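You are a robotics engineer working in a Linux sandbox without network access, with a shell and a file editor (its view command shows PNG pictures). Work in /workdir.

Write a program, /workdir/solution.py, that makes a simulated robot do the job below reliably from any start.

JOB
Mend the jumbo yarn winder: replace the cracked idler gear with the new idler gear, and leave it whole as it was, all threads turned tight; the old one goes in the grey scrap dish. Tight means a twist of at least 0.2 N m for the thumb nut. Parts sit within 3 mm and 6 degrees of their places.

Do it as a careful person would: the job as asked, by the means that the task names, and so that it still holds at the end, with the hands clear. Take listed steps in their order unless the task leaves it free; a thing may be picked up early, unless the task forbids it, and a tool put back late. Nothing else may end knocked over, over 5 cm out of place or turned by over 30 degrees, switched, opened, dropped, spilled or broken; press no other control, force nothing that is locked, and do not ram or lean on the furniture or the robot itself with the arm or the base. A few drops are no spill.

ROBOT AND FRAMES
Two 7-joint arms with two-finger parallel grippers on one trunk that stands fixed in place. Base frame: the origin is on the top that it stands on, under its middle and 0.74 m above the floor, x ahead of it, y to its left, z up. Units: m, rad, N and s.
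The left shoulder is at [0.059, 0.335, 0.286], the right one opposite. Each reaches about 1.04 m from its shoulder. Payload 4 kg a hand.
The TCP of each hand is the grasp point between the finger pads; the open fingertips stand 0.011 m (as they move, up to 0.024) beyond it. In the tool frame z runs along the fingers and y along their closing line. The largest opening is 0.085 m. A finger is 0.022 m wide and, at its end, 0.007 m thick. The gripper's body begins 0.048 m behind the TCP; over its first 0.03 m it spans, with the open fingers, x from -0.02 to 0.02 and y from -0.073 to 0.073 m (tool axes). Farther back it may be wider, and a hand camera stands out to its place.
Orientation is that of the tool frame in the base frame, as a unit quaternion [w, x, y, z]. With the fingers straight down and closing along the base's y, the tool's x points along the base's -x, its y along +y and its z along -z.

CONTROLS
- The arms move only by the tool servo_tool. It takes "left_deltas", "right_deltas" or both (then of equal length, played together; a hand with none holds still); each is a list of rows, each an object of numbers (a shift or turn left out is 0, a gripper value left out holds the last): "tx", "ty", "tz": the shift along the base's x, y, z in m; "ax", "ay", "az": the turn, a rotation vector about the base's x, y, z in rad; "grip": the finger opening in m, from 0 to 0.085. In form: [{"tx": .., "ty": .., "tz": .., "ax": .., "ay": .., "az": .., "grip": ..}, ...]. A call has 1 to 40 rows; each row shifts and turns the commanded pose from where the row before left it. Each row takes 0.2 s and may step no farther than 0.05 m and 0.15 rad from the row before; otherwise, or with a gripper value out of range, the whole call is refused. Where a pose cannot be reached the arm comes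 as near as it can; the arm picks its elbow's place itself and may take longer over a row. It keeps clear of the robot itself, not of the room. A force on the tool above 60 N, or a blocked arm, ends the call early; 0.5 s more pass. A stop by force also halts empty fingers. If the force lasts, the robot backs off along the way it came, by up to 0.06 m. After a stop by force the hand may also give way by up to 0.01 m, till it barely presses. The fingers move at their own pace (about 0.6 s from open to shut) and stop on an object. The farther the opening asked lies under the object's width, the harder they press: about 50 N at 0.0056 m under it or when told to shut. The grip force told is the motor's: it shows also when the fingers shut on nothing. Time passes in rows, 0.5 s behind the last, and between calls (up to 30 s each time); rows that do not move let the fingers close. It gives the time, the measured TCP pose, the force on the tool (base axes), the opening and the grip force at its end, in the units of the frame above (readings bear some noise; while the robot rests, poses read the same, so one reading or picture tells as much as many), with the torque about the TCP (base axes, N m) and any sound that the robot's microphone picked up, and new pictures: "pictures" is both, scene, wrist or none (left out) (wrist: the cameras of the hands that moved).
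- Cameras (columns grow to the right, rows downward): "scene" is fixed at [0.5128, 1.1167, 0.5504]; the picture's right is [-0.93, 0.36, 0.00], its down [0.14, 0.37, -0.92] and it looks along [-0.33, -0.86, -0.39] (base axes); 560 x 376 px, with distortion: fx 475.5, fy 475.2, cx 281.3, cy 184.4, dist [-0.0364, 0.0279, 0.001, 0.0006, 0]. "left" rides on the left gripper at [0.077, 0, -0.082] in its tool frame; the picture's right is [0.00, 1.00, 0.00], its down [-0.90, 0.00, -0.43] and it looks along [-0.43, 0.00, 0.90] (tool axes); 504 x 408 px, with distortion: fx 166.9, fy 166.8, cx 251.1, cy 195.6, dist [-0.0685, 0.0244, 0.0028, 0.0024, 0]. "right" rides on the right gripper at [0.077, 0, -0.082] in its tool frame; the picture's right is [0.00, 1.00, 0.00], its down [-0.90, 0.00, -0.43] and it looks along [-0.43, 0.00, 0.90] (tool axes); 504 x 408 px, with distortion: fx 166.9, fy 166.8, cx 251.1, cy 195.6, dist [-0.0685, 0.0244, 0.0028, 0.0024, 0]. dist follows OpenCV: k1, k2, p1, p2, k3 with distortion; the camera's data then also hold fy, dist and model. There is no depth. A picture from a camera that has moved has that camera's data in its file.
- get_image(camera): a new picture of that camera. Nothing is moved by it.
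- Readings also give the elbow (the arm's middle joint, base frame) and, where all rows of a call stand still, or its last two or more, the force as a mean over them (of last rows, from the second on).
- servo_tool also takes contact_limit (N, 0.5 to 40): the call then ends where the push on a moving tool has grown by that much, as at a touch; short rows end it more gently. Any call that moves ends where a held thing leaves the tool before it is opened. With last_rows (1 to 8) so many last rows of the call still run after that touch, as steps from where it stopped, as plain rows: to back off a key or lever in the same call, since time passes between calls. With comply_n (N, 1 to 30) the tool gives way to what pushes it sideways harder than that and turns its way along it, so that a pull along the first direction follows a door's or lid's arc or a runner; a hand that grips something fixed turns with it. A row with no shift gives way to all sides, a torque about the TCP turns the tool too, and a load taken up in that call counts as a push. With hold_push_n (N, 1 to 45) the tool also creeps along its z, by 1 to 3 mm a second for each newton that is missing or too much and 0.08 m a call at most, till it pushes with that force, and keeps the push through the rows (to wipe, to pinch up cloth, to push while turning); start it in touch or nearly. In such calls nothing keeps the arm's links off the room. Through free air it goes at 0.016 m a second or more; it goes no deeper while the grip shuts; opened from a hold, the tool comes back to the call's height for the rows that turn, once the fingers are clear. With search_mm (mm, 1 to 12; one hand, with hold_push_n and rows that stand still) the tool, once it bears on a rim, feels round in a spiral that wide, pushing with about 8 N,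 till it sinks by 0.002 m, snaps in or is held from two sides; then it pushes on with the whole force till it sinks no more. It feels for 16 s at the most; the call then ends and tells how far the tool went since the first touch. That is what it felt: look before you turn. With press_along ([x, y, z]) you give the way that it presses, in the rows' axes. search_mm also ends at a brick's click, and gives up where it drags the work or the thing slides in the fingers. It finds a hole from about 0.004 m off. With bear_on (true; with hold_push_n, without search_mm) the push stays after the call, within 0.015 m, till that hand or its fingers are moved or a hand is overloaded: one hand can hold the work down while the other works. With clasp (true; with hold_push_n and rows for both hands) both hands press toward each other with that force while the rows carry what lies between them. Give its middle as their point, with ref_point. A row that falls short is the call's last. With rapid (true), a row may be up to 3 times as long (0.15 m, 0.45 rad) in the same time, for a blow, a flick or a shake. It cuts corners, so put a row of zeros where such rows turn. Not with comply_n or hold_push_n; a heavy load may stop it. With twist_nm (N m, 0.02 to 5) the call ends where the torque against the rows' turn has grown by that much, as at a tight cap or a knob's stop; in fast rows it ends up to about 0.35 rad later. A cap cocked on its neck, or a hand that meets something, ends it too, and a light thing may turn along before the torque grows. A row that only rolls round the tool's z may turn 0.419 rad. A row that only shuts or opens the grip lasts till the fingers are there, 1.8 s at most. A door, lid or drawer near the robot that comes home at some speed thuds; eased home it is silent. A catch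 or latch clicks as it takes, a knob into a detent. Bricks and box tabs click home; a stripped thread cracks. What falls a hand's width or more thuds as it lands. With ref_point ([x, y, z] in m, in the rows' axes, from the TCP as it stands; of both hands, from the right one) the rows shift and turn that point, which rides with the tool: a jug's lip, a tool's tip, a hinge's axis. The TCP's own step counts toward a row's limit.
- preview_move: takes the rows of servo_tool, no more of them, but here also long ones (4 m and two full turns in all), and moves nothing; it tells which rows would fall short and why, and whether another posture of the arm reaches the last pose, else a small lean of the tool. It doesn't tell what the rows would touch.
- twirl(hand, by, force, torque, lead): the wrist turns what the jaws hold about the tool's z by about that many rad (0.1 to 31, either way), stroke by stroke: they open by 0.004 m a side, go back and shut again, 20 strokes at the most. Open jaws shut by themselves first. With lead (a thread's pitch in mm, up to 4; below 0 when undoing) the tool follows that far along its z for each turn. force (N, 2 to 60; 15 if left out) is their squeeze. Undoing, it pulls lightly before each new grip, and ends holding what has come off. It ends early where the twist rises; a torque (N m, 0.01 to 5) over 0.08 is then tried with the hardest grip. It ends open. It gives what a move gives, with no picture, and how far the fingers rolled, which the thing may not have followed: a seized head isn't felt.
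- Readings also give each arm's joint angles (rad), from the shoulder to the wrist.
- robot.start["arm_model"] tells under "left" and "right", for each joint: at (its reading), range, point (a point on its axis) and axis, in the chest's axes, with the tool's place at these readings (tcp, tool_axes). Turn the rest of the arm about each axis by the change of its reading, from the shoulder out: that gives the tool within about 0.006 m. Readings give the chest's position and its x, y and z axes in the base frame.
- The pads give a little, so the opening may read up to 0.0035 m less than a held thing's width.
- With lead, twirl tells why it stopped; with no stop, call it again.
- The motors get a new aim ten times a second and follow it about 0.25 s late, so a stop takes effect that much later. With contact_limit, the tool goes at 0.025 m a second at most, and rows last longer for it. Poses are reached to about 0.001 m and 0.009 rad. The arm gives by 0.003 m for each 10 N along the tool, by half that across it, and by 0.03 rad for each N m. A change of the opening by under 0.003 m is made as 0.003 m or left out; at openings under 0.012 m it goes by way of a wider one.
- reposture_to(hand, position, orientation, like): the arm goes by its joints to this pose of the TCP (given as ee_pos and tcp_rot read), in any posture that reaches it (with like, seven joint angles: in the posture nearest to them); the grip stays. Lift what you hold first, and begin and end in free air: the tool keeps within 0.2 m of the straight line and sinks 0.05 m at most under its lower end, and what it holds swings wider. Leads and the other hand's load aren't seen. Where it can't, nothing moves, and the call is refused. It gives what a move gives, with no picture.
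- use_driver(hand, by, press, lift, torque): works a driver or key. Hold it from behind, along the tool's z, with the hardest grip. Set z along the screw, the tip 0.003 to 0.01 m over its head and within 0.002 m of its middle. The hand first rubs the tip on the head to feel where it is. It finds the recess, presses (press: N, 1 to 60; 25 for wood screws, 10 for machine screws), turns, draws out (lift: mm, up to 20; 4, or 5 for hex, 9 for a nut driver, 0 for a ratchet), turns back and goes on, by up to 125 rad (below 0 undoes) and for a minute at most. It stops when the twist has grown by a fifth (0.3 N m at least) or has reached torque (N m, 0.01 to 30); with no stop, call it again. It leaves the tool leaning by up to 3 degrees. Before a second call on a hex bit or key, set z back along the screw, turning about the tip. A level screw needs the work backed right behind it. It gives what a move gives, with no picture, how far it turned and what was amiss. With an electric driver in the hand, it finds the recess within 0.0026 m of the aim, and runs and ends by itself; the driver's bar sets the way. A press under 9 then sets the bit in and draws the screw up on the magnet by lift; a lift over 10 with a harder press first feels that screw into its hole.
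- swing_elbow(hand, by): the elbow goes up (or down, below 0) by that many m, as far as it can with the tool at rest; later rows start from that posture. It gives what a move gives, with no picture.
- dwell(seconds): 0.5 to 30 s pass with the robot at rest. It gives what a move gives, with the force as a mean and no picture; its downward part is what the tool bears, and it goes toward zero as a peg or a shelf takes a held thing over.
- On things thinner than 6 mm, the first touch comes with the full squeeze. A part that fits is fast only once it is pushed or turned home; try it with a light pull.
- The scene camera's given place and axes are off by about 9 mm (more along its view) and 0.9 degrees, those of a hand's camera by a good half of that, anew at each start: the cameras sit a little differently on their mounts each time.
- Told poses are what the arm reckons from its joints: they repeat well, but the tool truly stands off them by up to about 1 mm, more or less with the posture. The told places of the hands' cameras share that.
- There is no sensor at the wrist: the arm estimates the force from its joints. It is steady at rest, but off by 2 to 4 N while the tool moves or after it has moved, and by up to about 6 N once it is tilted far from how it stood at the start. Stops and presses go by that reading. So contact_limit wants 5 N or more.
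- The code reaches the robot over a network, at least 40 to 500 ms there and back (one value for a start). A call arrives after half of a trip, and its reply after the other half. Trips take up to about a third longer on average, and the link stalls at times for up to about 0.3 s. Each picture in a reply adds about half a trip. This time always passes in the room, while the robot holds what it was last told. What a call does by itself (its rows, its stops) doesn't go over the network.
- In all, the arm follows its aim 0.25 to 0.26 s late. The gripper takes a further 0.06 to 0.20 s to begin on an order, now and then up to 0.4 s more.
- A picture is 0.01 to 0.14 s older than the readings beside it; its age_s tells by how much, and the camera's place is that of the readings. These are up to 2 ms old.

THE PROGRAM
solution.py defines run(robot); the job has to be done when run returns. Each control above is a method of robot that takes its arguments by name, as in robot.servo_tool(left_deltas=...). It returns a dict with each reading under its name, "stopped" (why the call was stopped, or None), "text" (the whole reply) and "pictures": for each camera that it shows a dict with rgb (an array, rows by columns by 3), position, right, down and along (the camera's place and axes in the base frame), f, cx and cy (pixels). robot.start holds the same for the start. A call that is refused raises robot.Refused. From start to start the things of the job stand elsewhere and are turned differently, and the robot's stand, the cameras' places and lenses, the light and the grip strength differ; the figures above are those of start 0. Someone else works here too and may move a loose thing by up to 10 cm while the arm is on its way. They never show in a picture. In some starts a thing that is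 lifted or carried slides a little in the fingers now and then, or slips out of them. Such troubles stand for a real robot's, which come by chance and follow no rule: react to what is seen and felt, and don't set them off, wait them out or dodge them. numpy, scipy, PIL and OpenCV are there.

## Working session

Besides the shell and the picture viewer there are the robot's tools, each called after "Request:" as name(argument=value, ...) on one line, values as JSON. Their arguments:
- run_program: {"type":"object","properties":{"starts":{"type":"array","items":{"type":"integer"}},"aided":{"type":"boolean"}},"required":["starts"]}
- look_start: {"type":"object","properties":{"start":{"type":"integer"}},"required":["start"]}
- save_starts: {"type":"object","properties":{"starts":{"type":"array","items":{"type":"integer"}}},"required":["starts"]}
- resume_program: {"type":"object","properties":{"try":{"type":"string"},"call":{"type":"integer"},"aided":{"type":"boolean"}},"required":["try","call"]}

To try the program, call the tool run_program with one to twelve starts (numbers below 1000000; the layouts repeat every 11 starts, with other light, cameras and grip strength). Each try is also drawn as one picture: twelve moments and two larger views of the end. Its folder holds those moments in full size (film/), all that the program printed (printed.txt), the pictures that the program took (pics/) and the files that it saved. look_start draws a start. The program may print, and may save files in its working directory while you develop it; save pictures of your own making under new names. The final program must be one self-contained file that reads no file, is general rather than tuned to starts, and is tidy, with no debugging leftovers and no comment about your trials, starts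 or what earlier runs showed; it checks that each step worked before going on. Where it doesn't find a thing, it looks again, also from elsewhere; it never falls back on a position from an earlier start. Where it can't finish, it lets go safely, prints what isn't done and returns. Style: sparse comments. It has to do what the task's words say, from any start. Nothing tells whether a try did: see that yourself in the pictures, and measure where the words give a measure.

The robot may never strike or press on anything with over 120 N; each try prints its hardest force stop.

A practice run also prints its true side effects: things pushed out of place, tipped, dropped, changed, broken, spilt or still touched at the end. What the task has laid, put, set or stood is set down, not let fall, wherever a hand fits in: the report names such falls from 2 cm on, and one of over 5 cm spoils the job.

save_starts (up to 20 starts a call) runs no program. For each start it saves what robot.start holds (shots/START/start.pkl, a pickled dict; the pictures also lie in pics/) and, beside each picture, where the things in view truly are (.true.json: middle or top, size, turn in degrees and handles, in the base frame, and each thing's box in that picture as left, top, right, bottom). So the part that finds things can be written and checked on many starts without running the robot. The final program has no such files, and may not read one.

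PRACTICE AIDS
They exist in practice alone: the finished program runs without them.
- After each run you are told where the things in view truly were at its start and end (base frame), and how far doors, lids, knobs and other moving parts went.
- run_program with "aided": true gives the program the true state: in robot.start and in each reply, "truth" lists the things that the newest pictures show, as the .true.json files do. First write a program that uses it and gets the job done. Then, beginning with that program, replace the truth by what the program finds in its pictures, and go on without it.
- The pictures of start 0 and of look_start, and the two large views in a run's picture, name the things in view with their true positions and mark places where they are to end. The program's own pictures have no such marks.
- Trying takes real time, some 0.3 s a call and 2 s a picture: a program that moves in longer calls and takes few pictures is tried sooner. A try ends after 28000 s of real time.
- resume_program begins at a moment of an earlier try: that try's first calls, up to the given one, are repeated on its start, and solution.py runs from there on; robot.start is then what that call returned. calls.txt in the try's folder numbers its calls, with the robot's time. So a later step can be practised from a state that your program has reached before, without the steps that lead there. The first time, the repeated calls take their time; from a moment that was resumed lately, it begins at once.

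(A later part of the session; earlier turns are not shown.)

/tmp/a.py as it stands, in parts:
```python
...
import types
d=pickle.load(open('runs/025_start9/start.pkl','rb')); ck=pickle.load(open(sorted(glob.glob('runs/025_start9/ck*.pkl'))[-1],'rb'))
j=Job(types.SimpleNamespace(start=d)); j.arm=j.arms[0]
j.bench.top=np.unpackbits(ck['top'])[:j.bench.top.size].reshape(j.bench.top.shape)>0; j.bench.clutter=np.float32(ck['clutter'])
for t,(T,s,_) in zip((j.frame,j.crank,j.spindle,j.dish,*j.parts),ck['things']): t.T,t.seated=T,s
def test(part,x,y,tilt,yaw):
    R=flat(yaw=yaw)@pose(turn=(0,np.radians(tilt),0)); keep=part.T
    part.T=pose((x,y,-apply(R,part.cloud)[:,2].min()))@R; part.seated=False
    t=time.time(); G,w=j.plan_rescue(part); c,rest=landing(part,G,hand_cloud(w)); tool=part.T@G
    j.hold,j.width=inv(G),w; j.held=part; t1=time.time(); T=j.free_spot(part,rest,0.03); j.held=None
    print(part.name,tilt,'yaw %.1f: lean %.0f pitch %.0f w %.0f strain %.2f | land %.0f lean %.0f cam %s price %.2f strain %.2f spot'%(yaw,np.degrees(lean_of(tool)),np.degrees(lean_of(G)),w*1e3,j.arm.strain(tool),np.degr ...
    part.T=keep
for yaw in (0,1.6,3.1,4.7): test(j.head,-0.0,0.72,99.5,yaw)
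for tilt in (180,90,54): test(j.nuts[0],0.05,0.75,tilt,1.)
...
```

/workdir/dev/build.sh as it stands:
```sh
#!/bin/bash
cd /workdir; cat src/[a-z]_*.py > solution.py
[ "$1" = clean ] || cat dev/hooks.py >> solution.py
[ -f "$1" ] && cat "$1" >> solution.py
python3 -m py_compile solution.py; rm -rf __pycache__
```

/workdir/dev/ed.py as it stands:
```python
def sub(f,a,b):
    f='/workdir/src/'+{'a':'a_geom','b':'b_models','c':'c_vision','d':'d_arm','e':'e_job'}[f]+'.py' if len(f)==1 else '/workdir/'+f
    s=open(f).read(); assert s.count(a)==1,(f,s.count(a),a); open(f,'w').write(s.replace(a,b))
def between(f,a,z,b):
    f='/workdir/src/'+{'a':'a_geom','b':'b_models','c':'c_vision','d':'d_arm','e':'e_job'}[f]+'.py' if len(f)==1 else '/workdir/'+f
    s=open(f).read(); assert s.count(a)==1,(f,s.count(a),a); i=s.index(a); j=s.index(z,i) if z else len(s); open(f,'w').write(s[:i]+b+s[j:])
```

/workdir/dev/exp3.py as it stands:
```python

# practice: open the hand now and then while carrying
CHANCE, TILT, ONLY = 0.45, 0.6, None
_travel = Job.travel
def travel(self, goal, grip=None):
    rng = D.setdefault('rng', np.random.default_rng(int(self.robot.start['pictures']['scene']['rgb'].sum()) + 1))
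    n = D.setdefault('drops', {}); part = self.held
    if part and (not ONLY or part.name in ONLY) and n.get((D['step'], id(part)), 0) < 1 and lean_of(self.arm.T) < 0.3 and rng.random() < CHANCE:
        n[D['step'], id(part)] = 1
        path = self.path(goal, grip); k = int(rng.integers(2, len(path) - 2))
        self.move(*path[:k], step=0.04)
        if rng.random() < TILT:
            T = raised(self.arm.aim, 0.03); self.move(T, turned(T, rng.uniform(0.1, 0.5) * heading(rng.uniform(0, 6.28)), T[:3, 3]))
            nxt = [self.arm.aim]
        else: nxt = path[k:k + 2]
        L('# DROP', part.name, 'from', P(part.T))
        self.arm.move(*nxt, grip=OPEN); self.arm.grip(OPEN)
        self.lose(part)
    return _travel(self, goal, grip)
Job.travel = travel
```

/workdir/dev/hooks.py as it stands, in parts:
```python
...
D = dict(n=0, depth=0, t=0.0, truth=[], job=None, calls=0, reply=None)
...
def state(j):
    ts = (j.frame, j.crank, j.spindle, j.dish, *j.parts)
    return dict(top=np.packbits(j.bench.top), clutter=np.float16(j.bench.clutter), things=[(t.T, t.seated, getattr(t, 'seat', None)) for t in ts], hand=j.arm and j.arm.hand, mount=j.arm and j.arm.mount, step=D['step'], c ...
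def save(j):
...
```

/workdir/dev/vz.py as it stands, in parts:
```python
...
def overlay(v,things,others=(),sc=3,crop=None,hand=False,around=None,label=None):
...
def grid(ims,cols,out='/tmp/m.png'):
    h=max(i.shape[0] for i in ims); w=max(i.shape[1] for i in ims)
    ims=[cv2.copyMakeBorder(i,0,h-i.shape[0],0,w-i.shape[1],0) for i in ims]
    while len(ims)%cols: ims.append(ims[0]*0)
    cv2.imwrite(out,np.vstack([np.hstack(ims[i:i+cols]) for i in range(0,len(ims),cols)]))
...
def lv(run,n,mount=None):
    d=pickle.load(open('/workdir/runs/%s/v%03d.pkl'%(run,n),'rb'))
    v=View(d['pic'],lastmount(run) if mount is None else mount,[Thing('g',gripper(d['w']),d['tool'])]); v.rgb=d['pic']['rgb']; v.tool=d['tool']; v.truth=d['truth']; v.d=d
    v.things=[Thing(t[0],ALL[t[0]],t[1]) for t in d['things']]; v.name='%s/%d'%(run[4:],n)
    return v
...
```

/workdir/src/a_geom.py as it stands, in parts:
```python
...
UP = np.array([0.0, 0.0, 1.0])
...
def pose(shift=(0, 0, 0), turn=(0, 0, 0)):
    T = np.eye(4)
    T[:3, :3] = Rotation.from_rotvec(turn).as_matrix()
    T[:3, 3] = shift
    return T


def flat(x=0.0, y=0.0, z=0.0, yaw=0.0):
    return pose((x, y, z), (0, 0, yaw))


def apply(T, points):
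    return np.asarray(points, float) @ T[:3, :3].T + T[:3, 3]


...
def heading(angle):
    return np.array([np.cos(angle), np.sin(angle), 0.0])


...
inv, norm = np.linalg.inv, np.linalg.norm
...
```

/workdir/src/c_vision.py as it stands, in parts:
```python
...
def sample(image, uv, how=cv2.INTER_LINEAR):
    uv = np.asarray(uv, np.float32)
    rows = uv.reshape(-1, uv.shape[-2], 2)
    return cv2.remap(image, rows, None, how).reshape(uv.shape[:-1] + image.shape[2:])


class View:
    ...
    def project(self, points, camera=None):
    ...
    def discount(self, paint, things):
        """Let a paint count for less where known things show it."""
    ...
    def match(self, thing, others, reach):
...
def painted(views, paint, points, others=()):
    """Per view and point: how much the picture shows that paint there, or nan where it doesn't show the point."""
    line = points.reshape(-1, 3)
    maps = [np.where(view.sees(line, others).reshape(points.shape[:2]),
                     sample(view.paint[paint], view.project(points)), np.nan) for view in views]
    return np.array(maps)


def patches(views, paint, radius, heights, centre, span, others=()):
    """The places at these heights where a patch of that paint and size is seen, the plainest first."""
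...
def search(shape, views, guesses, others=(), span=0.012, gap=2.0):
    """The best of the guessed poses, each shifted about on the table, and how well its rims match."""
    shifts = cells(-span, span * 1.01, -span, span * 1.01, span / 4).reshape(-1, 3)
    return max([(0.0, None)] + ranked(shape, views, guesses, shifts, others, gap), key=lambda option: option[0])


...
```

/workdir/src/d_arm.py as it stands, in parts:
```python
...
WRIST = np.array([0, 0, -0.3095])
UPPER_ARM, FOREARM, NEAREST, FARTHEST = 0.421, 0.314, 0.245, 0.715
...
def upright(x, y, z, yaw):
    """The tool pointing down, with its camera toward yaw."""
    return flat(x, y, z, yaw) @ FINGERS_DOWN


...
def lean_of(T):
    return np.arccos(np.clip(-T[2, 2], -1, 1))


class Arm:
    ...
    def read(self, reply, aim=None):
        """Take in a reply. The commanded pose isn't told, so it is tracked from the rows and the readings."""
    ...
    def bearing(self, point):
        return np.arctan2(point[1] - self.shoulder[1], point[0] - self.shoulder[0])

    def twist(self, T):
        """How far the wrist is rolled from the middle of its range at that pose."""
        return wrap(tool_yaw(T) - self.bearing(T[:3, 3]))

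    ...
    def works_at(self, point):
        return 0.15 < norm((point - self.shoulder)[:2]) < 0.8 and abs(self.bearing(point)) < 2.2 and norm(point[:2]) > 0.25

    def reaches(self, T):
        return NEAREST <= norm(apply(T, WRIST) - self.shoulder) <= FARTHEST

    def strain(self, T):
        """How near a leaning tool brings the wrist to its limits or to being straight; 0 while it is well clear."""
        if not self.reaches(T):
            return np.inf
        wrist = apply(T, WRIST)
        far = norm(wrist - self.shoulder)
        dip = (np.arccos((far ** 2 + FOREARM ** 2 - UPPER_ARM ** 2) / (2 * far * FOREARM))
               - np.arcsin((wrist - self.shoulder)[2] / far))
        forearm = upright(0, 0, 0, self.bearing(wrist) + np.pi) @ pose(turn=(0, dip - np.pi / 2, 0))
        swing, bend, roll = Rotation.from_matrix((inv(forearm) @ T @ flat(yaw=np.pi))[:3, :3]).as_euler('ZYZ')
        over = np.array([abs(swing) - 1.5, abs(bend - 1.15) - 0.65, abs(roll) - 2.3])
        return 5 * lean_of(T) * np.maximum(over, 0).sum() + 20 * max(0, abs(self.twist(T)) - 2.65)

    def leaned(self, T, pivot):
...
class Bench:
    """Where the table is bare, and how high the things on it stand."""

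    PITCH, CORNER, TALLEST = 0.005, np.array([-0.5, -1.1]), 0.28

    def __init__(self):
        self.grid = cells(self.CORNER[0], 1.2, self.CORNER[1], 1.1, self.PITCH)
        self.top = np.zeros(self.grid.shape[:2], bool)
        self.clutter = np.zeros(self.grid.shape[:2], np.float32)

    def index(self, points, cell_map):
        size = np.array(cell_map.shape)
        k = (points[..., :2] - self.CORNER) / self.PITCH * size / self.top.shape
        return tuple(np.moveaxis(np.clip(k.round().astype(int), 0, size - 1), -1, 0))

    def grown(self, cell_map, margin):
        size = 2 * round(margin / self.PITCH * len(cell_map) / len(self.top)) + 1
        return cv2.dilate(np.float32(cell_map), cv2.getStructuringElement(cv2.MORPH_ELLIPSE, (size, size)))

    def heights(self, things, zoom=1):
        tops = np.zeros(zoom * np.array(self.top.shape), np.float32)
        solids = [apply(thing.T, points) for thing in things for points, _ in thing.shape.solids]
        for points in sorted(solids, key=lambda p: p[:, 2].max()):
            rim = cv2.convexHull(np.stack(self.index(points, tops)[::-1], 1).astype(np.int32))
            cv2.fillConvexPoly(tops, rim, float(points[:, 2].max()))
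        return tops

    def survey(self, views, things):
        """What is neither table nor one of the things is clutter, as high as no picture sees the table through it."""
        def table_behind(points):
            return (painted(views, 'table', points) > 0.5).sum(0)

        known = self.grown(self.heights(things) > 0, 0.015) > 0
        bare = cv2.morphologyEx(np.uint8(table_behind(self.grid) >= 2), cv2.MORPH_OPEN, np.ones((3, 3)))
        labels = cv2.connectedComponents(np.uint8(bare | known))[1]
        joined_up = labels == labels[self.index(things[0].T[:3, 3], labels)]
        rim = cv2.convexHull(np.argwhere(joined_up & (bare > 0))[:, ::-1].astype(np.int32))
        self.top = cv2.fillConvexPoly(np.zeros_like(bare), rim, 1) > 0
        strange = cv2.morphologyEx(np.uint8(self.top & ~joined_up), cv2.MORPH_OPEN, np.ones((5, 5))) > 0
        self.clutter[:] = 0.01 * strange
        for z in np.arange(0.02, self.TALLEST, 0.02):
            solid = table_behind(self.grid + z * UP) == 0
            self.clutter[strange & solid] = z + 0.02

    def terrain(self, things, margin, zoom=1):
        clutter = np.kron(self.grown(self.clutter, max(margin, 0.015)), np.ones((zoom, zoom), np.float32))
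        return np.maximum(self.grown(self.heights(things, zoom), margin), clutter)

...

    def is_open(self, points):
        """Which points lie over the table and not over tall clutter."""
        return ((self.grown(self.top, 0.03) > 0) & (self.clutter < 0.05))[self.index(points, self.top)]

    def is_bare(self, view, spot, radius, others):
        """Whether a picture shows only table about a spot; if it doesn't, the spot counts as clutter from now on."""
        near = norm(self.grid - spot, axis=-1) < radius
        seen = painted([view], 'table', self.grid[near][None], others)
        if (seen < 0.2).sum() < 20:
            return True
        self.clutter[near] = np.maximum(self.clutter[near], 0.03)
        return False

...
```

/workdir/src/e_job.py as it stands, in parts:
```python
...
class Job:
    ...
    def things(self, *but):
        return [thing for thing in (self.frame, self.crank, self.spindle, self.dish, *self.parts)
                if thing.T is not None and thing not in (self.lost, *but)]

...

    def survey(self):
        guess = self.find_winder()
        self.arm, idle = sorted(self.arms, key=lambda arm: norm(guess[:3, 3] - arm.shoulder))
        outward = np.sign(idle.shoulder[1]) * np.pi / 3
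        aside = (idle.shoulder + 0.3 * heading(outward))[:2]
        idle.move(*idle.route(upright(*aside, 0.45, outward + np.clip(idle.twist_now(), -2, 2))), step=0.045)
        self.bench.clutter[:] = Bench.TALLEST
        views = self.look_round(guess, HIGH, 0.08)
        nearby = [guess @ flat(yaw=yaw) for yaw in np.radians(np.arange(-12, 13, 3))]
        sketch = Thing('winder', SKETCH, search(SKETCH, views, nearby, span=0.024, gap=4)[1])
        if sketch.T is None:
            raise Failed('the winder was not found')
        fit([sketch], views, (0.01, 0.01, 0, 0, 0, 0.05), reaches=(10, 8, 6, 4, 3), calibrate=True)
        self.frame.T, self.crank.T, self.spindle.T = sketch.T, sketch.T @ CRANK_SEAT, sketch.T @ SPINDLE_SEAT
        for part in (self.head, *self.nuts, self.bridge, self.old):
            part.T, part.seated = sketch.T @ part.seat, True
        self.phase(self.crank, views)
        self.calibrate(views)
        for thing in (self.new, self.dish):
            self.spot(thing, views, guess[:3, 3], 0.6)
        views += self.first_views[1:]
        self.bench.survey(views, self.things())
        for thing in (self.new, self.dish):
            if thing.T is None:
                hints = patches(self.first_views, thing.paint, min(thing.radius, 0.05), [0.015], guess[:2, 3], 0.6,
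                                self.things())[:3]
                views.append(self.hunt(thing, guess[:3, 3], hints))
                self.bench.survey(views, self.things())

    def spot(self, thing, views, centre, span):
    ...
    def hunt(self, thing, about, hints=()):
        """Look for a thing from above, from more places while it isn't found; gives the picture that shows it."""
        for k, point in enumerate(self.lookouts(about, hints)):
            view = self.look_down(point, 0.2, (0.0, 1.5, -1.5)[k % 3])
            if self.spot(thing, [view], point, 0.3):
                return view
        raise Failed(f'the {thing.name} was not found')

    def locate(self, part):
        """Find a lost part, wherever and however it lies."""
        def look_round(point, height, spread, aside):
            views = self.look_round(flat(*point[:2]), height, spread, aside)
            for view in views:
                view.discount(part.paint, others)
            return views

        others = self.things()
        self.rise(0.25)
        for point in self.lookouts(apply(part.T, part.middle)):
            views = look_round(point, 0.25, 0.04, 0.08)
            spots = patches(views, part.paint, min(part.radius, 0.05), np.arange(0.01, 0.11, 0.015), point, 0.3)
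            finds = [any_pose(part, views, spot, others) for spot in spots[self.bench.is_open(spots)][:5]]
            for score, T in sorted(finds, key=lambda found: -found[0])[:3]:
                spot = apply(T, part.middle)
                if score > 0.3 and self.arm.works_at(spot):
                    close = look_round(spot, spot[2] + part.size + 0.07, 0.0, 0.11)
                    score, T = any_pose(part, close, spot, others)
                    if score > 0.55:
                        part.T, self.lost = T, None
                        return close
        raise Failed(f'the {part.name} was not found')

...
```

```bash
cd /workdir && python3 - <<'E'
s=open('/tmp/a.py').read()
i=s.index('def test'); open('/workdir/dev/offjob.py','w').write(s[:i].replace("d=pickle","RUN=os.environ.get('RUN','025_start9')\nd=pickle").replace("'runs/025_start9/","'runs/'+RUN+'/").replace("j.arm=j.arms[0]","j.arm=j.arms[ck['hand']=='right']"))
open('/tmp/a.py','w').write('from offjob import *\n'+s[i:].replace('-0.0,0.72','0.08,0.76'))
E
cat > /tmp/b.py <<'E'
from offjob import *
t=j.bench.terrain(j.things(),0.0025); im=cv2.applyColorMap(np.uint8(np.clip(t/0.28,0,1)*255),cv2.COLORMAP_JET); im[~j.bench.top]//=2
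cv2.imwrite('/tmp/m.png',cv2.resize(im[20:220,220:440][::-1,::-1],None,fx=4,fy=4,interpolation=0))
import re
for l in list(open('runs/025_start12/log.txt'))[::40]:
    m=re.search(r'servo.*\(([-\d.]+) ([-\d.]+) ([-\d.]+) y([-\d.]+) t([\d.]+)\).* q (\[.*?\])',l)
    if m:
        x,y,z,yaw,t=map(float,m.groups()[:5]); T=upright(x/1e3,y/1e3,z/1e3,np.radians(yaw)); self=j.arms[1]
        wrist = apply(T, WRIST); far = norm(wrist - self.shoulder)
        dip = (np.arccos((far ** 2 + FOREARM ** 2 - UPPER_ARM ** 2) / (2 * far * FOREARM)) - np.arcsin((wrist - self.shoulder)[2] / far))
        forearm = upright(0, 0, 0, self.bearing(wrist) + np.pi) @ pose(turn=(0, dip - np.pi / 2, 0))
        print(Rotation.from_matrix((inv(forearm) @ T @ flat(yaw=np.pi))[:3, :3]).as_euler('ZYZ').round(2),m[6],t)
E
dev/py /tmp/b.py; dev/py /tmp/a.py
```

```text
[-0.    0.35 -1.21] [-0.78, 0.64, -0.95, 2.33, 0.92, 0.62, 0.28] 1.7
[-0.    0.38  2.48] [0.09, 0.31, 0.44, 2.46, -0.32, 0.42, -2.1] 0.3
[-0.    0.4   0.37] [-0.78, 0.26, -0.36, 2.47, 0.18, 0.46, -0.55] 1.7
[-0.    0.35 -0.14] [-0.4, 0.46, -0.45, 2.36, 0.5, 0.4, -0.37] 0.3
[-0.    0.35  2.48] [-0.49, 0.26, 0.24, 2.52, -0.14, 0.4, -2.31] 1.4
[-0.    0.33  0.38] [-1.24, 0.35, -0.67, 2.49, 0.51, 0.45, -0.94] 1.8
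[-0.    0.49  0.05] [-0.74, 0.78, -0.7, 1.98, 0.81, 0.68, -0.79] 0.2
[-0.    0.38  2.48] [-0.1, 0.29, 0.2, 2.46, -0.14, 0.39, -2.31] 0.3
winding head 99.5 yaw 0.0: lean 45 pitch 54 w 32 strain 0.00 | land 0 lean 54 cam up price 0.45 strain 0.84 spot [0.3  0.79] 1.6s 0.3s
winding head 99.5 yaw 1.6: lean 35 pitch 64 w 32 strain 0.00 | land 6 lean 58 cam up price 0.63 strain 1.01 spot [0.31 0.79] 1.6s 0.3s
winding head 99.5 yaw 3.1: lean 5 pitch 95 w 32 strain 0.00 | land 90 lean 4 cam down price 1.57 strain 0.00 spot [0.23 0.74] 1.5s 0.3s
winding head 99.5 yaw 4.7: lean 0 pitch 100 w 29 strain 0.00 | land 90 lean 9 cam down price 1.58 strain 0.00 spot [0.23 0.74] 1.6s 0.4s
thumb nut 180 yaw 1.0: lean 35 pitch 145 w 27 strain 0.00 | land 105 lean 40 cam up price 2.08 strain 0.21 spot [0.33 0.81] 1.7s 0.4s
thumb nut 90 yaw 1.0: lean 30 pitch 60 w 27 strain 0.00 | land 9 lean 51 cam up price 0.55 strain 0.95 spot [0.3  0.79] 0.7s 0.3s
thumb nut 54 yaw 1.0: lean 10 pitch 44 w 27 strain 0.00 | land 0 lean 44 cam up price 0.29 strain 0.64 spot [0.3  0.79] 0.9s 0.3s
new gear 180 yaw 1.0: lean 40 pitch 140 w 58 strain 0.00 | land 90 lean 50 cam up price 1.95 strain 0.56 spot [0.33 0.81] 4.4s 0.3s
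new gear 137 yaw 1.0: lean 20 pitch 117 w 58 strain 0.00 | land 90 lean 27 cam up price 1.68 strain 0.02 spot [0.28 0.77] 2.3s 0.4s
new gear 90 yaw 1.0: lean 40 pitch 50 w 58 strain 0.00 | land 12 lean 38 cam up price 0.43 strain 0.37 spot [0.3  0.79] 1.4s 0.3s
gear bridge 20 yaw 1.0: lean 5 pitch 15 w 30 strain 0.00 | land 9 lean 6 cam up price 0.16 strain 0.00 spot [0.26 0.74] 0.5s 0.3s
```

View /tmp/m.png

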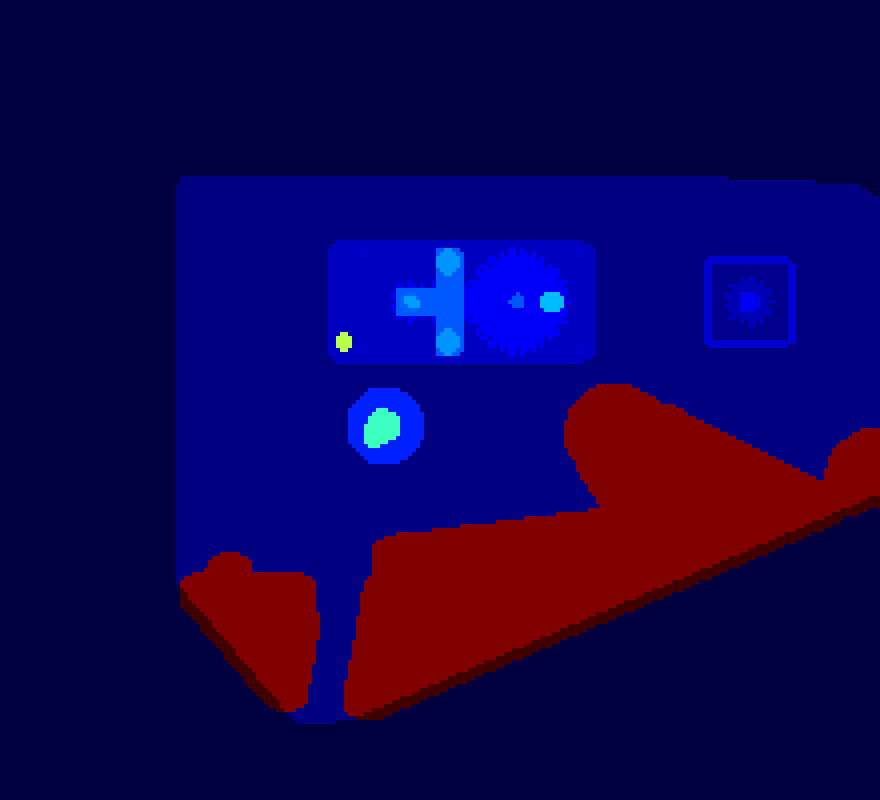

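```bash
cd /workdir && cat > /tmp/b.py <<'E'
from offjob import *
self=j.arm
for far in (0.35,0.45,0.55):
  for way in range(0,360,30):
    spot=self.shoulder*(1,1,0)+far*heading(1.0)+0.03*UP
    T=upright(*spot,1.0+np.radians(way))@pose(turn=(0,np.radians(50),0))
    if not self.reaches(T): print(far,way,'out'); continue
    wrist = apply(T, WRIST); f = norm(wrist - self.shoulder)
    dip = (np.arccos((f ** 2 + FOREARM ** 2 - UPPER_ARM ** 2) / (2 * f * FOREARM)) - np.arcsin((wrist - self.shoulder)[2] / f))
    forearm = upright(0, 0, 0, self.bearing(wrist) + np.pi) @ pose(turn=(0, dip - np.pi / 2, 0))
    print(far,way,'camz %.1f'%T[2,0],'%.2f'%f,Rotation.from_matrix((inv(forearm) @ T @ flat(yaw=np.pi))[:3, :3]).as_euler('ZYZ').round(2),'%.2f'%self.strain(T))
E
dev/py /tmp/b.py
```

```text
0.35 0 out
0.35 30 out
0.35 60 camz 0.8 0.31 [1.43 0.86 3.04] 3.23
0.35 90 camz 0.8 0.43 [ 0.83  1.04 -2.89] 2.57
0.35 120 camz 0.8 0.51 [ 0.49  1.3  -2.84] 2.36
0.35 150 camz 0.8 0.57 [ 0.24  1.51 -2.95] 2.84
0.35 180 camz 0.8 0.59 [0.   1.59 3.14] 13.50
0.35 210 camz 0.8 0.57 [-0.24  1.51  2.95] 2.84
0.35 240 camz 0.8 0.51 [-0.49  1.3   2.84] 2.36
0.35 270 camz 0.8 0.43 [-0.83  1.04  2.89] 2.57
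0.35 300 camz 0.8 0.31 [-1.43  0.86 -3.04] 3.23
0.35 330 out
0.45 0 out
0.45 30 camz 0.8 0.28 [2.29 1.   2.93] 6.21
0.45 60 camz 0.8 0.39 [ 1.4   0.89 -2.92] 2.72
0.45 90 camz 0.8 0.51 [ 0.83  1.16 -2.67] 1.60
0.45 120 camz 0.8 0.61 [ 0.52  1.52 -2.68] 1.64
0.45 150 camz 0.8 0.67 [ 0.27  1.82 -2.85] 2.47
0.45 180 camz 0.8 0.69 [0.   1.95 3.14] 14.15
0.45 210 camz 0.8 0.67 [-0.27  1.82  2.85] 2.47
0.45 240 camz 0.8 0.61 [-0.52  1.52  2.68] 1.64
0.45 270 camz 0.8 0.51 [-0.83  1.16  2.67] 1.60
0.45 300 camz 0.8 0.39 [-1.4   0.89  2.92] 2.72
0.45 330 camz 0.8 0.28 [-2.29  1.   -2.93] 6.21
0.55 0 camz 0.8 0.32 [-3.14  0.94  3.14] 10.83
0.55 30 camz 0.8 0.37 [ 2.22  0.81 -3.04] 6.38
0.55 60 camz 0.8 0.48 [ 1.31  0.91 -2.61] 1.36
0.55 90 camz 0.8 0.60 [ 0.82  1.31 -2.43] 0.58
0.55 120 camz 0.8 0.70 [ 0.57  1.81 -2.45] 0.72
0.55 150 out
0.55 180 out
0.55 210 out
0.55 240 camz 0.8 0.70 [-0.57  1.81  2.45] 0.72
0.55 270 camz 0.8 0.60 [-0.82  1.31  2.43] 0.58
0.55 300 camz 0.8 0.48 [-1.31  0.91  2.61] 1.36
0.55 330 camz 0.8 0.37 [-2.22  0.81  3.04] 6.38
```

```bash
cd /workdir && cat > /tmp/e.py <<'E'
from ed import *
sub('d','''        over = np.array([abs(swing) - 1.5, abs(bend - 1.15) - 0.65, abs(roll) - 2.3])
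        return 5 * lean_of(T) * np.maximum(over, 0).sum() + 20 * max(0, abs(self.twist(T)) - 2.65)
''','''        over = np.maximum([abs(swing) - 1.5, abs(bend - 1.15) - 0.65, abs(roll) - 2.5], 0)
        return 25 * lean_of(T) * (over ** 2).sum() + 20 * max(0, abs(self.twist(T)) - 2.65)
''')
between('d','    def is_open(self','    def is_bare','')
sub('e','spots[self.bench.is_open(spots)][:5]]','[*filter(self.arm.works_at, spots)][:6]]')
sub('e','''                if score > 0.3 and self.arm.works_at(spot):''','''                if score > 0.3:''')
sub('e','''                        return close
''','''                        self.bench.survey(views, self.things())
                        return close
''')
between('d','    def survey(self','    def terrain','''    def survey(self, views, things):
        """What is neither table nor one of the things is clutter, as high as no picture sees the table through it."""
        for level, count in enumerate(self.see_through):
            count += painted(views, 'table', self.grid + level * self.STEP * UP) .__gt__(0.5).sum(0, dtype=np.int16)
        known = self.grown(self.heights(things) > 0, 0.015) > 0
        bare = cv2.morphologyEx(np.uint8(self.see_through[0] >= 2), cv2.MORPH_OPEN, np.ones((3, 3)))
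        labels = cv2.connectedComponents(np.uint8(bare | known))[1]
        joined_up = labels == labels[self.index(things[0].T[:3, 3], labels)]
        rim = cv2.convexHull(np.argwhere(joined_up & (bare > 0))[:, ::-1].astype(np.int32))
        self.top = cv2.fillConvexPoly(np.zeros_like(bare), rim, 1) > 0
        strange = cv2.morphologyEx(np.uint8(self.top & ~joined_up), cv2.MORPH_OPEN, np.ones((5, 5))) > 0
        self.clutter[:] = 0.01 * strange
        for level, count in enumerate(self.see_through[1:], 2):
            self.clutter[strange & (count == 0)] = level * self.STEP

'''.replace("painted(views, 'table', self.grid + level * self.STEP * UP) .__gt__(0.5).sum(0, dtype=np.int16)","(painted(views, 'table', self.grid + level * self.STEP * UP) > 0.5).sum(0)"))
sub('d',"PITCH, CORNER, TALLEST = 0.005, np.array([-0.5, -1.1]), 0.28","PITCH, CORNER, STEP, TALLEST = 0.005, np.array([-0.5, -1.1]), 0.02, 0.28")
sub('d',"""np.float32)

    def index""","""np.float32)
        self.see_through = np.zeros((round(self.TALLEST / self.STEP), *self.top.shape), int)

    def index""")
sub('e','''        views += self.first_views[1:]
        self.bench.survey(views, self.things())
''','''        self.bench.survey(views + self.first_views[1:], self.things())
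''')
sub('e','''                views.append(self.hunt(thing, guess[:3, 3], hints))
                self.bench.survey(views, self.things())
''','''                self.bench.survey([self.hunt(thing, guess[:3, 3], hints)], self.things())
''')
sub('dev/hooks.py',"step=D['step'], calls=D['calls'])","step=D['step'], calls=D['calls'], see=__import__('zlib').compress(np.uint8(j.bench.see_through.clip(0, 2)).tobytes()), scrapped=j.scrapped)")
E
dev/py /tmp/e.py; dev/build.sh dev/exp3.py; dev/py /tmp/a.py
```

```text
winding head 99.5 yaw 0.0: lean 45 pitch 54 w 32 strain 0.00 | land 0 lean 54 cam up price 0.45 strain 0.00 spot [0.3  0.79] 1.6s 0.2s
winding head 99.5 yaw 1.6: lean 35 pitch 64 w 32 strain 0.00 | land 6 lean 58 cam up price 0.63 strain 0.00 spot [0.26 0.8 ] 1.6s 0.3s
winding head 99.5 yaw 3.1: lean 5 pitch 95 w 32 strain 0.00 | land 90 lean 4 cam down price 1.57 strain 0.00 spot [0.23 0.74] 1.4s 0.4s
winding head 99.5 yaw 4.7: lean 0 pitch 100 w 29 strain 0.00 | land 90 lean 9 cam down price 1.58 strain 0.00 spot [0.23 0.74] 1.6s 0.4s
thumb nut 180 yaw 1.0: lean 35 pitch 145 w 27 strain 0.00 | land 105 lean 40 cam up price 2.08 strain 0.01 spot [0.31 0.74] 1.6s 0.4s
thumb nut 90 yaw 1.0: lean 30 pitch 60 w 27 strain 0.00 | land 9 lean 51 cam up price 0.55 strain 0.00 spot [0.3  0.79] 0.7s 0.3s
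thumb nut 54 yaw 1.0: lean 10 pitch 44 w 27 strain 0.00 | land 0 lean 44 cam up price 0.29 strain 0.02 spot [0.28 0.77] 0.9s 0.3s
new gear 180 yaw 1.0: lean 40 pitch 140 w 58 strain 0.00 | land 90 lean 50 cam up price 1.95 strain 0.00 spot [0.31 0.79] 4.3s 0.4s
new gear 137 yaw 1.0: lean 20 pitch 117 w 58 strain 0.00 | land 90 lean 27 cam up price 1.68 strain 0.00 spot [0.22 0.76] 2.3s 0.3s
new gear 90 yaw 1.0: lean 40 pitch 50 w 58 strain 0.00 | land 12 lean 38 cam up price 0.43 strain 0.00 spot [0.25 0.77] 1.4s 0.3s
gear bridge 20 yaw 1.0: lean 5 pitch 15 w 30 strain 0.00 | land 9 lean 6 cam up price 0.16 strain 0.00 spot [0.26 0.74] 0.5s 0.3s
```

Request:
run_program(starts=[19,23], aided=true)

```text
start 19: the program ran to its end; ended at 828 s after 344 calls; force stops 0; side effects: none; picture: runs/026_start19/film.png
truly, at the start (base frame, m): crank wheel middle [0.22, 0.45, 0.054], turned 90.0 degrees; idler gear middle [0.166, 0.276, 0.014], turned -75.0 degrees; gear bridge middle [0.22, 0.561, 0.055], turned 90.0 degrees; winding head middle [0.22, 0.584, 0.125], turned 108.0 degrees; axle cap middle [0.22, 0.45, 0.051], turned 90.0 degrees; thumb nut middle [0.27, 0.537, 0.068], turned 90.0 degrees; thumb nut middle [0.17, 0.537, 0.068], turned 90.0 degrees; cracked idler gear middle [0.218, 0.537, 0.035], turned 90.0 degrees; grey scrap dish top [0.22, 0.16, 0.003], turned 90.0 degrees
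truly, at the end (base frame, m): crank wheel middle [0.22, 0.45, 0.054], turned 90.0 degrees; spindle gear middle [0.22, 0.583, 0.05], turned 106.0 degrees; idler gear middle [0.22, 0.537, 0.035], turned -131.0 degrees; gear bridge middle [0.22, 0.561, 0.055], turned 90.0 degrees; winding head middle [0.242, 0.758, 0.062], turned 107.0 degrees; axle cap middle [0.22, 0.45, 0.051], turned 90.0 degrees; thumb nut middle [0.106, 0.682, 0.011], turned -17.0 degrees; thumb nut middle [0.083, 0.689, 0.008], turned 167.0 degrees; cracked idler gear middle [0.219, 0.161, 0.018], turned 75.0 degrees; grey scrap dish top [0.22, 0.16, 0.003], turned 90.0 degrees; winder leaflet middle [-0.137, 0.525, 0.133], turned 79.0 degrees; grey scrap dish middle [0.22, 0.16, 0.011], turned 90.0 degrees
Stopped because the hand does not get at the thumb nut. Not done: put back and tighten a thumb nut; put back and tighten a thumb nut; put back the winding head; check the result
t 823.1 looks 94

start 23: the program ran to its end; ended at 573 s after 214 calls; force stops 0; side effects: jw nut0 on the floor; picture: runs/026_start23/film.png
truly, at the start (base frame, m): crank wheel middle [0.198, -0.368, 0.054], turned -45.0 degrees; spindle gear middle [0.292, -0.462, 0.05], turned -27.0 degrees; idler gear middle [0.43, -0.353, 0.014], turned 147.0 degrees; gear bridge middle [0.277, -0.446, 0.055], turned -45.0 degrees; winding head middle [0.293, -0.462, 0.125], turned -27.0 degrees; axle cap middle [0.198, -0.368, 0.051], turned -45.0 degrees; thumb nut middle [0.224, -0.464, 0.068], turned -45.0 degrees; thumb nut middle [0.295, -0.393, 0.068], turned -45.0 degrees; cracked idler gear middle [0.261, -0.428, 0.035], turned -45.0 degrees; grey scrap dish top [0.11, -0.169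, 0.003], turned 128.0 degrees; winder leaflet middle [0.379, 0.018, 0.133], turned -38.0 degrees
truly, at the end (base frame, m): crank wheel middle [0.198, -0.368, 0.054], turned -45.0 degrees; spindle gear middle [0.292, -0.462, 0.05], turned -26.0 degrees; idler gear middle [0.43, -0.353, 0.014], turned 147.0 degrees; gear bridge middle [0.277, -0.446, 0.055], turned -45.0 degrees; winding head middle [0.317, -0.219, 0.062], turned 20.0 degrees; axle cap middle [0.198, -0.368, 0.051], turned -45.0 degrees; thumb nut middle [0.799, -4.043, -0.729], turned 73.0 degrees; thumb nut middle [0.295, -0.393, 0.068], turned -45.0 degrees; cracked idler gear middle [0.261, -0.428, 0.035], turned -45.0 degrees; grey scrap dish top [0.11, -0.169, 0.003], turned 128.0 degrees; winder leaflet middle [0.379, 0.018, 0.133], turned -38.0 degrees; grey scrap dish middle [0.11, -0.169, 0.011], turned 128.0 degrees
Stopped because the hand does not get at the thumb nut. Not done: take off a thumb nut; take off a thumb nut; take off the gear bridge; put the cracked gear in the dish; put on the new gear; put back the gear bridge; put back and tighten a thumb nut; put back and tighten a thumb nut; put back the winding head; check the result
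t 573.2 looks 71
```

```bash
cd /workdir; cat > dev/rec.py <<'E'
import sys,re
for d in [a for a in sys.argv[1:] if a[0]!='-']:
    print('=====',d); quiet=0
    for l in open(d+'/log.txt'):
        m=re.match(r'\s*([\d.]+) (c\d+) +(.*)',l)
        if not m: continue
        t=m[3]; show=t.startswith(('# DROP','# plan','# slid','# step')) and not t.startswith('# step') or t.startswith(('> recover','> hunt'))
        if t.startswith('# any_pose'):
            show=float(re.search(r'\] (-?\d\.\d\d) \[',t)[1])>0.3 or '-a' in sys.argv
            t=re.sub(r'# any_pose (.*?) \[(v\d+),.*?\] \[.*?\] ',r'  pose \2 ',t)
        if t.startswith('!!'): show=not quiet; quiet=1
        else: quiet=0
        if t.startswith('# OFF'): show='-o' in sys.argv
        if t.startswith('. ') and ('out of reach' in t or 'left the' in t or 'crack' in t or 'short' in t or t.startswith('. repos')): show=True; t=re.sub(r' F \[.*?\] Tz \S+','',t)
        if t.startswith('> insert') or t.startswith('> start_thread'): k=0
        if t.startswith('> aim_at_seat'):
            k+=1
            if k>1: show=True; t='RETRY %d'%k
        if t.startswith('> persist') and '-s' in sys.argv: show=True; t=t[10:40]
        if show: print(m[1],m[2],t[:230])
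E
python3 dev/rec.py runs/026_start*
```

```text
===== runs/026_start19
50.0 c15 . repos 0 {'position': [0.2132, 0.6148, 0.3606], 'orientation': [0.0010000140002938084, 0.6270087781843422, 0.7790109062290315, 0.0010000140002940066], 'like': [-1.0654303961271583, -0.0, 0.0, 1.684, -0.0, 1.452, -0.72074609978386
96.8 c37 . repos 0 {'position': [0.2307, 0.5599, 0.3598], 'orientation': [6.123233995736766e-17, 0.6158768369476844, 0.7878424472642455, 0.0], 'like': [-0.916909834717107, 0.0, 0.0, 1.773, -0.0, 1.482, -0.8976859333398162]} (231.0 560.5 36
359.7 c150 # DROP gear bridge from (141.9 704.3 206.6 y121.3 t20.3)
361.9 c152 !! park Lost()
361.9 c152 > recover 
379.2 c161   pose v22 1.00 [0.1265 0.718  0.0149] tilt 10 TRUE d=[ 0.9 -1.9 -0.1] y122 t9
379.2 c161   pose v22 0.34 [0.219  0.4036 0.0865] tilt 86 TRUE d=[  99.6 -330.9   74.9] y122 t9
424.1 c169   pose v26 0.95 [0.1262 0.7184 0.0152] tilt 9 TRUE d=[ 0.6 -1.5  0.2] y122 t9
424.1 c169 # plan lean 5 pitch 4 width 30 land 3 strain 0.0
517.2 c212 !! confirm Lost()
517.2 c212 > recover 
538.4 c221   pose v43 1.02 [0.254  0.2666 0.0103] tilt 5 TRUE d=[-0.8 -0.1  1.2] y-76 t0
556.6 c229   pose v47 0.93 [0.2542 0.2671 0.0104] tilt 1 TRUE d=[-0.5  0.1  1.3] y-76 t0
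661.5 c282 # DROP thumb nut from (145.5 610.4 102.2 y-131.0 t11.3)
663.7 c284 !! start_thread Lost()
663.7 c284 > recover 
684.0 c293   pose v66 0.45 [0.1901 0.8833 0.0101] tilt 143 TRUE d=[ 83.9 201.2  -0.5] y-17 t45
684.0 c293   pose v66 0.50 [0.294  0.8868 0.0096] tilt 76 TRUE d=[188.3 205.2  -1.4] y-17 t45
684.0 c293   pose v66 0.32 [0.3808 0.3249 0.0157] tilt 17 TRUE d=[ 274.7 -357.4    4.3] y-17 t45
762.1 c321 . repos 0 {'position': [0.2957, 0.6049, 0.3594], 'orientation': [-0.0009994729170175766, 0.7326136481740203, -0.6806410564890966, 0.001998945834035526], 'like': [-0.8494257354681654, 0.0, -0.0, 1.538, 0.0, 1.791, 2.346701697596407
774.8 c327   pose v82 0.40 [0.1737 0.883  0.0122] tilt 80 TRUE d=[ 67.5 201.4   1.1] y-17 t45
774.8 c327   pose v82 0.35 [0.389  0.4346 0.0064] tilt 87 TRUE d=[ 283.4 -247.5   -4.8] y-17 t45
774.8 c327   pose v82 0.59 [0.1812 0.5033 0.0404] tilt 122 TRUE d=[  75.1 -179.1   29.7] y-17 t45
774.8 c327   pose v82 0.64 [0.5867 0.8513 0.0148] tilt 100 TRUE d=[480.5 169.7   3.8] y-17 t45
823.1 c343   pose v90 0.57 [0.1909 0.5079 0.0339] tilt 56 TRUE d=[  84.6 -174.3   22.6] y-17 t45
823.1 c343 !! plan_rescue Failed('the hand does not get at the thumb nut')
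===== runs/026_start23
76.7 c29 . repos 0 {'position': [0.3308, -0.2152, 0.36], 'orientation': [-0.0019991195816936535, 0.9785690352390689, 0.20590931691445163, 0.0], 'like': [0.41775228310519513, -0.0, 0.0, 1.758, 0.0, 1.517, -0.0029641398682627162]} (330.8 -21
228.8 c90 # DROP thumb nut from (294.2 -412.1 122.4 y-63.9 t26.0)
231.2 c92 !! park Lost()
231.2 c92 > recover 
250.2 c99 . repos 0 {'position': [0.2551, -0.4072, 0.3608], 'orientation': [-0.0020003270802187766, 0.9761596151466816, 0.21703548820371915, 0.0020003270802186096], 'like': [-0.3520153062690539, 0.0, -0.0, 1.874, 0.0, 1.663, 0.7895774135474
259.0 c103   pose v15 0.39 [ 0.473  -0.7002  0.0096] tilt 46 TRUE d=[ 178.  -306.9  -58.8] y-45 t0
259.0 c103   pose v15 0.34 [ 0.3032 -0.7106  0.0059] tilt 152 TRUE d=[   8.5 -317.5  -61.8] y-45 t0
259.0 c103   pose v15 0.46 [ 0.4614 -0.7099  0.0117] tilt 126 TRUE d=[ 166.7 -317.   -55.9] y-45 t0
342.6 c135   pose v31 0.64 [ 0.2893 -0.4298  0.0501] tilt 111 TRUE d=[ -6.  -37.2 -17.7] y-45 t0
342.6 c135   pose v31 0.52 [ 0.4812 -0.6938  0.0154] tilt 107 TRUE d=[ 186.5 -301.2  -52.6] y-45 t0
342.6 c135   pose v31 0.43 [ 0.7333 -0.141   0.016 ] tilt 90 TRUE d=[438.7 252.2 -51.9] y-45 t0
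342.6 c135   pose v31 0.38 [ 0.1471 -0.5516  0.0129] tilt 136 TRUE d=[-147.9 -158.3  -54.8] y-45 t0
367.6 c143   pose v35 0.47 [ 0.2954 -0.4232  0.0559] tilt 66 TRUE d=[  0.6 -30.5 -12.5] y-45 t0
436.3 c167   pose v47 0.63 [ 0.6013 -0.5599  0.0124] tilt 142 TRUE d=[ 306.6 -166.9  -55.2] y-45 t0
436.3 c167   pose v47 0.32 [ 0.1702 -0.5727  0.0088] tilt 48 TRUE d=[-125.2 -179.9  -59.3] y-45 t0
436.3 c167   pose v47 0.33 [ 0.165  -0.5654  0.0113] tilt 107 TRUE d=[-130.3 -172.8  -56.6] y-45 t0
451.8 c170 . servo 8  (571.8 -569.4 200.8 y-156.6 t0.2) w84.7 g0 q [-3.06, -1.12, -1.56, 1.19, -1.16, 1.74, -1.59] ez0.46 right hand out of reach, approached as far as the arm can: row 4 (row 4: joint 1 at its end (1 is at the shoulder); sho
453.4 c171 . servo 17  (574.2 -570.5 200.5 y-149.7 t0.4) w84.7 g0 q [-3.06, -1.16, -1.49, 1.18, -1.22, 1.79, -1.46] ez0.45 right hand out of reach, approached as far as the arm can: row 4 (row 4: joint 1 at its end (1 is at the shoulder); sh
454.5 c172 . servo 8  (575.4 -568.6 212.0 y-149.4 t0.7) w84.7 g0 q [-3.06, -1.15, -1.48, 1.16, -1.21, 1.8, -1.46] ez0.45 right hand out of reach, approached as far as the arm can: row 2 (row 2: joint 1 at its end (1 is at the shoulder); shor
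467.0 c173 . repos 0 {'position': [0.5754, -0.5686, 0.212], 'orientation': [0.0019990396920864842, -0.2638732393554215, 0.9645366514317489, -0.00599711907625958], 'like': [-0.4246577972710505, -0.0, -0.0, 1.164, -0.0, 1.796, -2.1828571440971
538.5 c203   pose v63 0.35 [ 0.5847 -0.5911  0.0086] tilt 106 TRUE d=[ 290.2 -198.2  -59.4] y-45 t0
538.5 c203   pose v63 0.67 [ 0.2553 -0.4653  0.0507] tilt 99 TRUE d=[-39.6 -72.7 -17.2] y-45 t0
538.5 c203   pose v63 0.68 [ 0.3148 -0.2519  0.024 ] tilt 134 TRUE d=[ 19.6 141.4 -43.7] y-45 t0
538.5 c203   pose v63 0.52 [ 0.4746 -0.6981  0.0115] tilt 114 TRUE d=[ 180.  -305.4  -56.5] y-45 t0
565.2 c211   pose v67 0.73 [ 0.325  -0.2539  0.0325] tilt 124 TRUE d=[ 30.1 139.4 -35.1] y-45 t0
565.2 c211 !! plan_rescue Failed('the hand does not get at the thumb nut')
```

```bash
cd /workdir && cat > /tmp/a.py <<'E'
from vz import *
ims=[]
for n in (66,67,68,69):
    v=lv('026_start19',n); ims.append(overlay(v,[],sc=1,label=v.name))
for n in (66,67,68,69):
    v=lv('026_start19',n); uv=np.clip(v.project(np.array([[0.106,0.682,0.011]]))[0].astype(int),50,v.size-50)
    ims.append(overlay(v,[],sc=4,crop=(uv[0]-50,uv[1]-50,uv[0]+50,uv[1]+50)))
grid(ims,4)
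V=[lv('026_start19',n) for n in (66,67,68,69)]
for v in V: v.discount('brass',V[0].things)
print(patches(V,'brass',0.013,np.arange(0.01,0.11,0.015),(0.145,0.61),0.3)[:10])
print([(t.name,t.T[:3,3].round(3)) for t in V[0].things])
E
dev/py /tmp/a.py
```

```text
[[0.181 0.882 0.01 ]
 [0.293 0.882 0.01 ]
 [0.441 0.466 0.07 ]
 [0.365 0.342 0.04 ]
 [0.441 0.35  0.1  ]
 [0.337 0.406 0.1  ]
 [0.265 0.834 0.085]
 [0.165 0.498 0.04 ]
 [0.389 0.314 0.01 ]
 [0.401 0.47  0.1  ]]
[('frame', array([0.219, 0.536, 0.   ])), ('crank', array([0.219, 0.449, 0.   ])), ('spindle', array([0.219, 0.582, 0.   ])), ('scrap dish', array([0.219, 0.16 , 0.   ])), ('winding head', array([ 0.242,  0.756, -0.   ])), ('thumb nut', array([0.09, 0.69, 0.  ])), ('gear bridge', array([0.219, 0.536, 0.05 ])), ('cracked gear', array([0.22 , 0.16 , 0.003])), ('new gear', array([0.22 , 0.536, 0.021]))]
```

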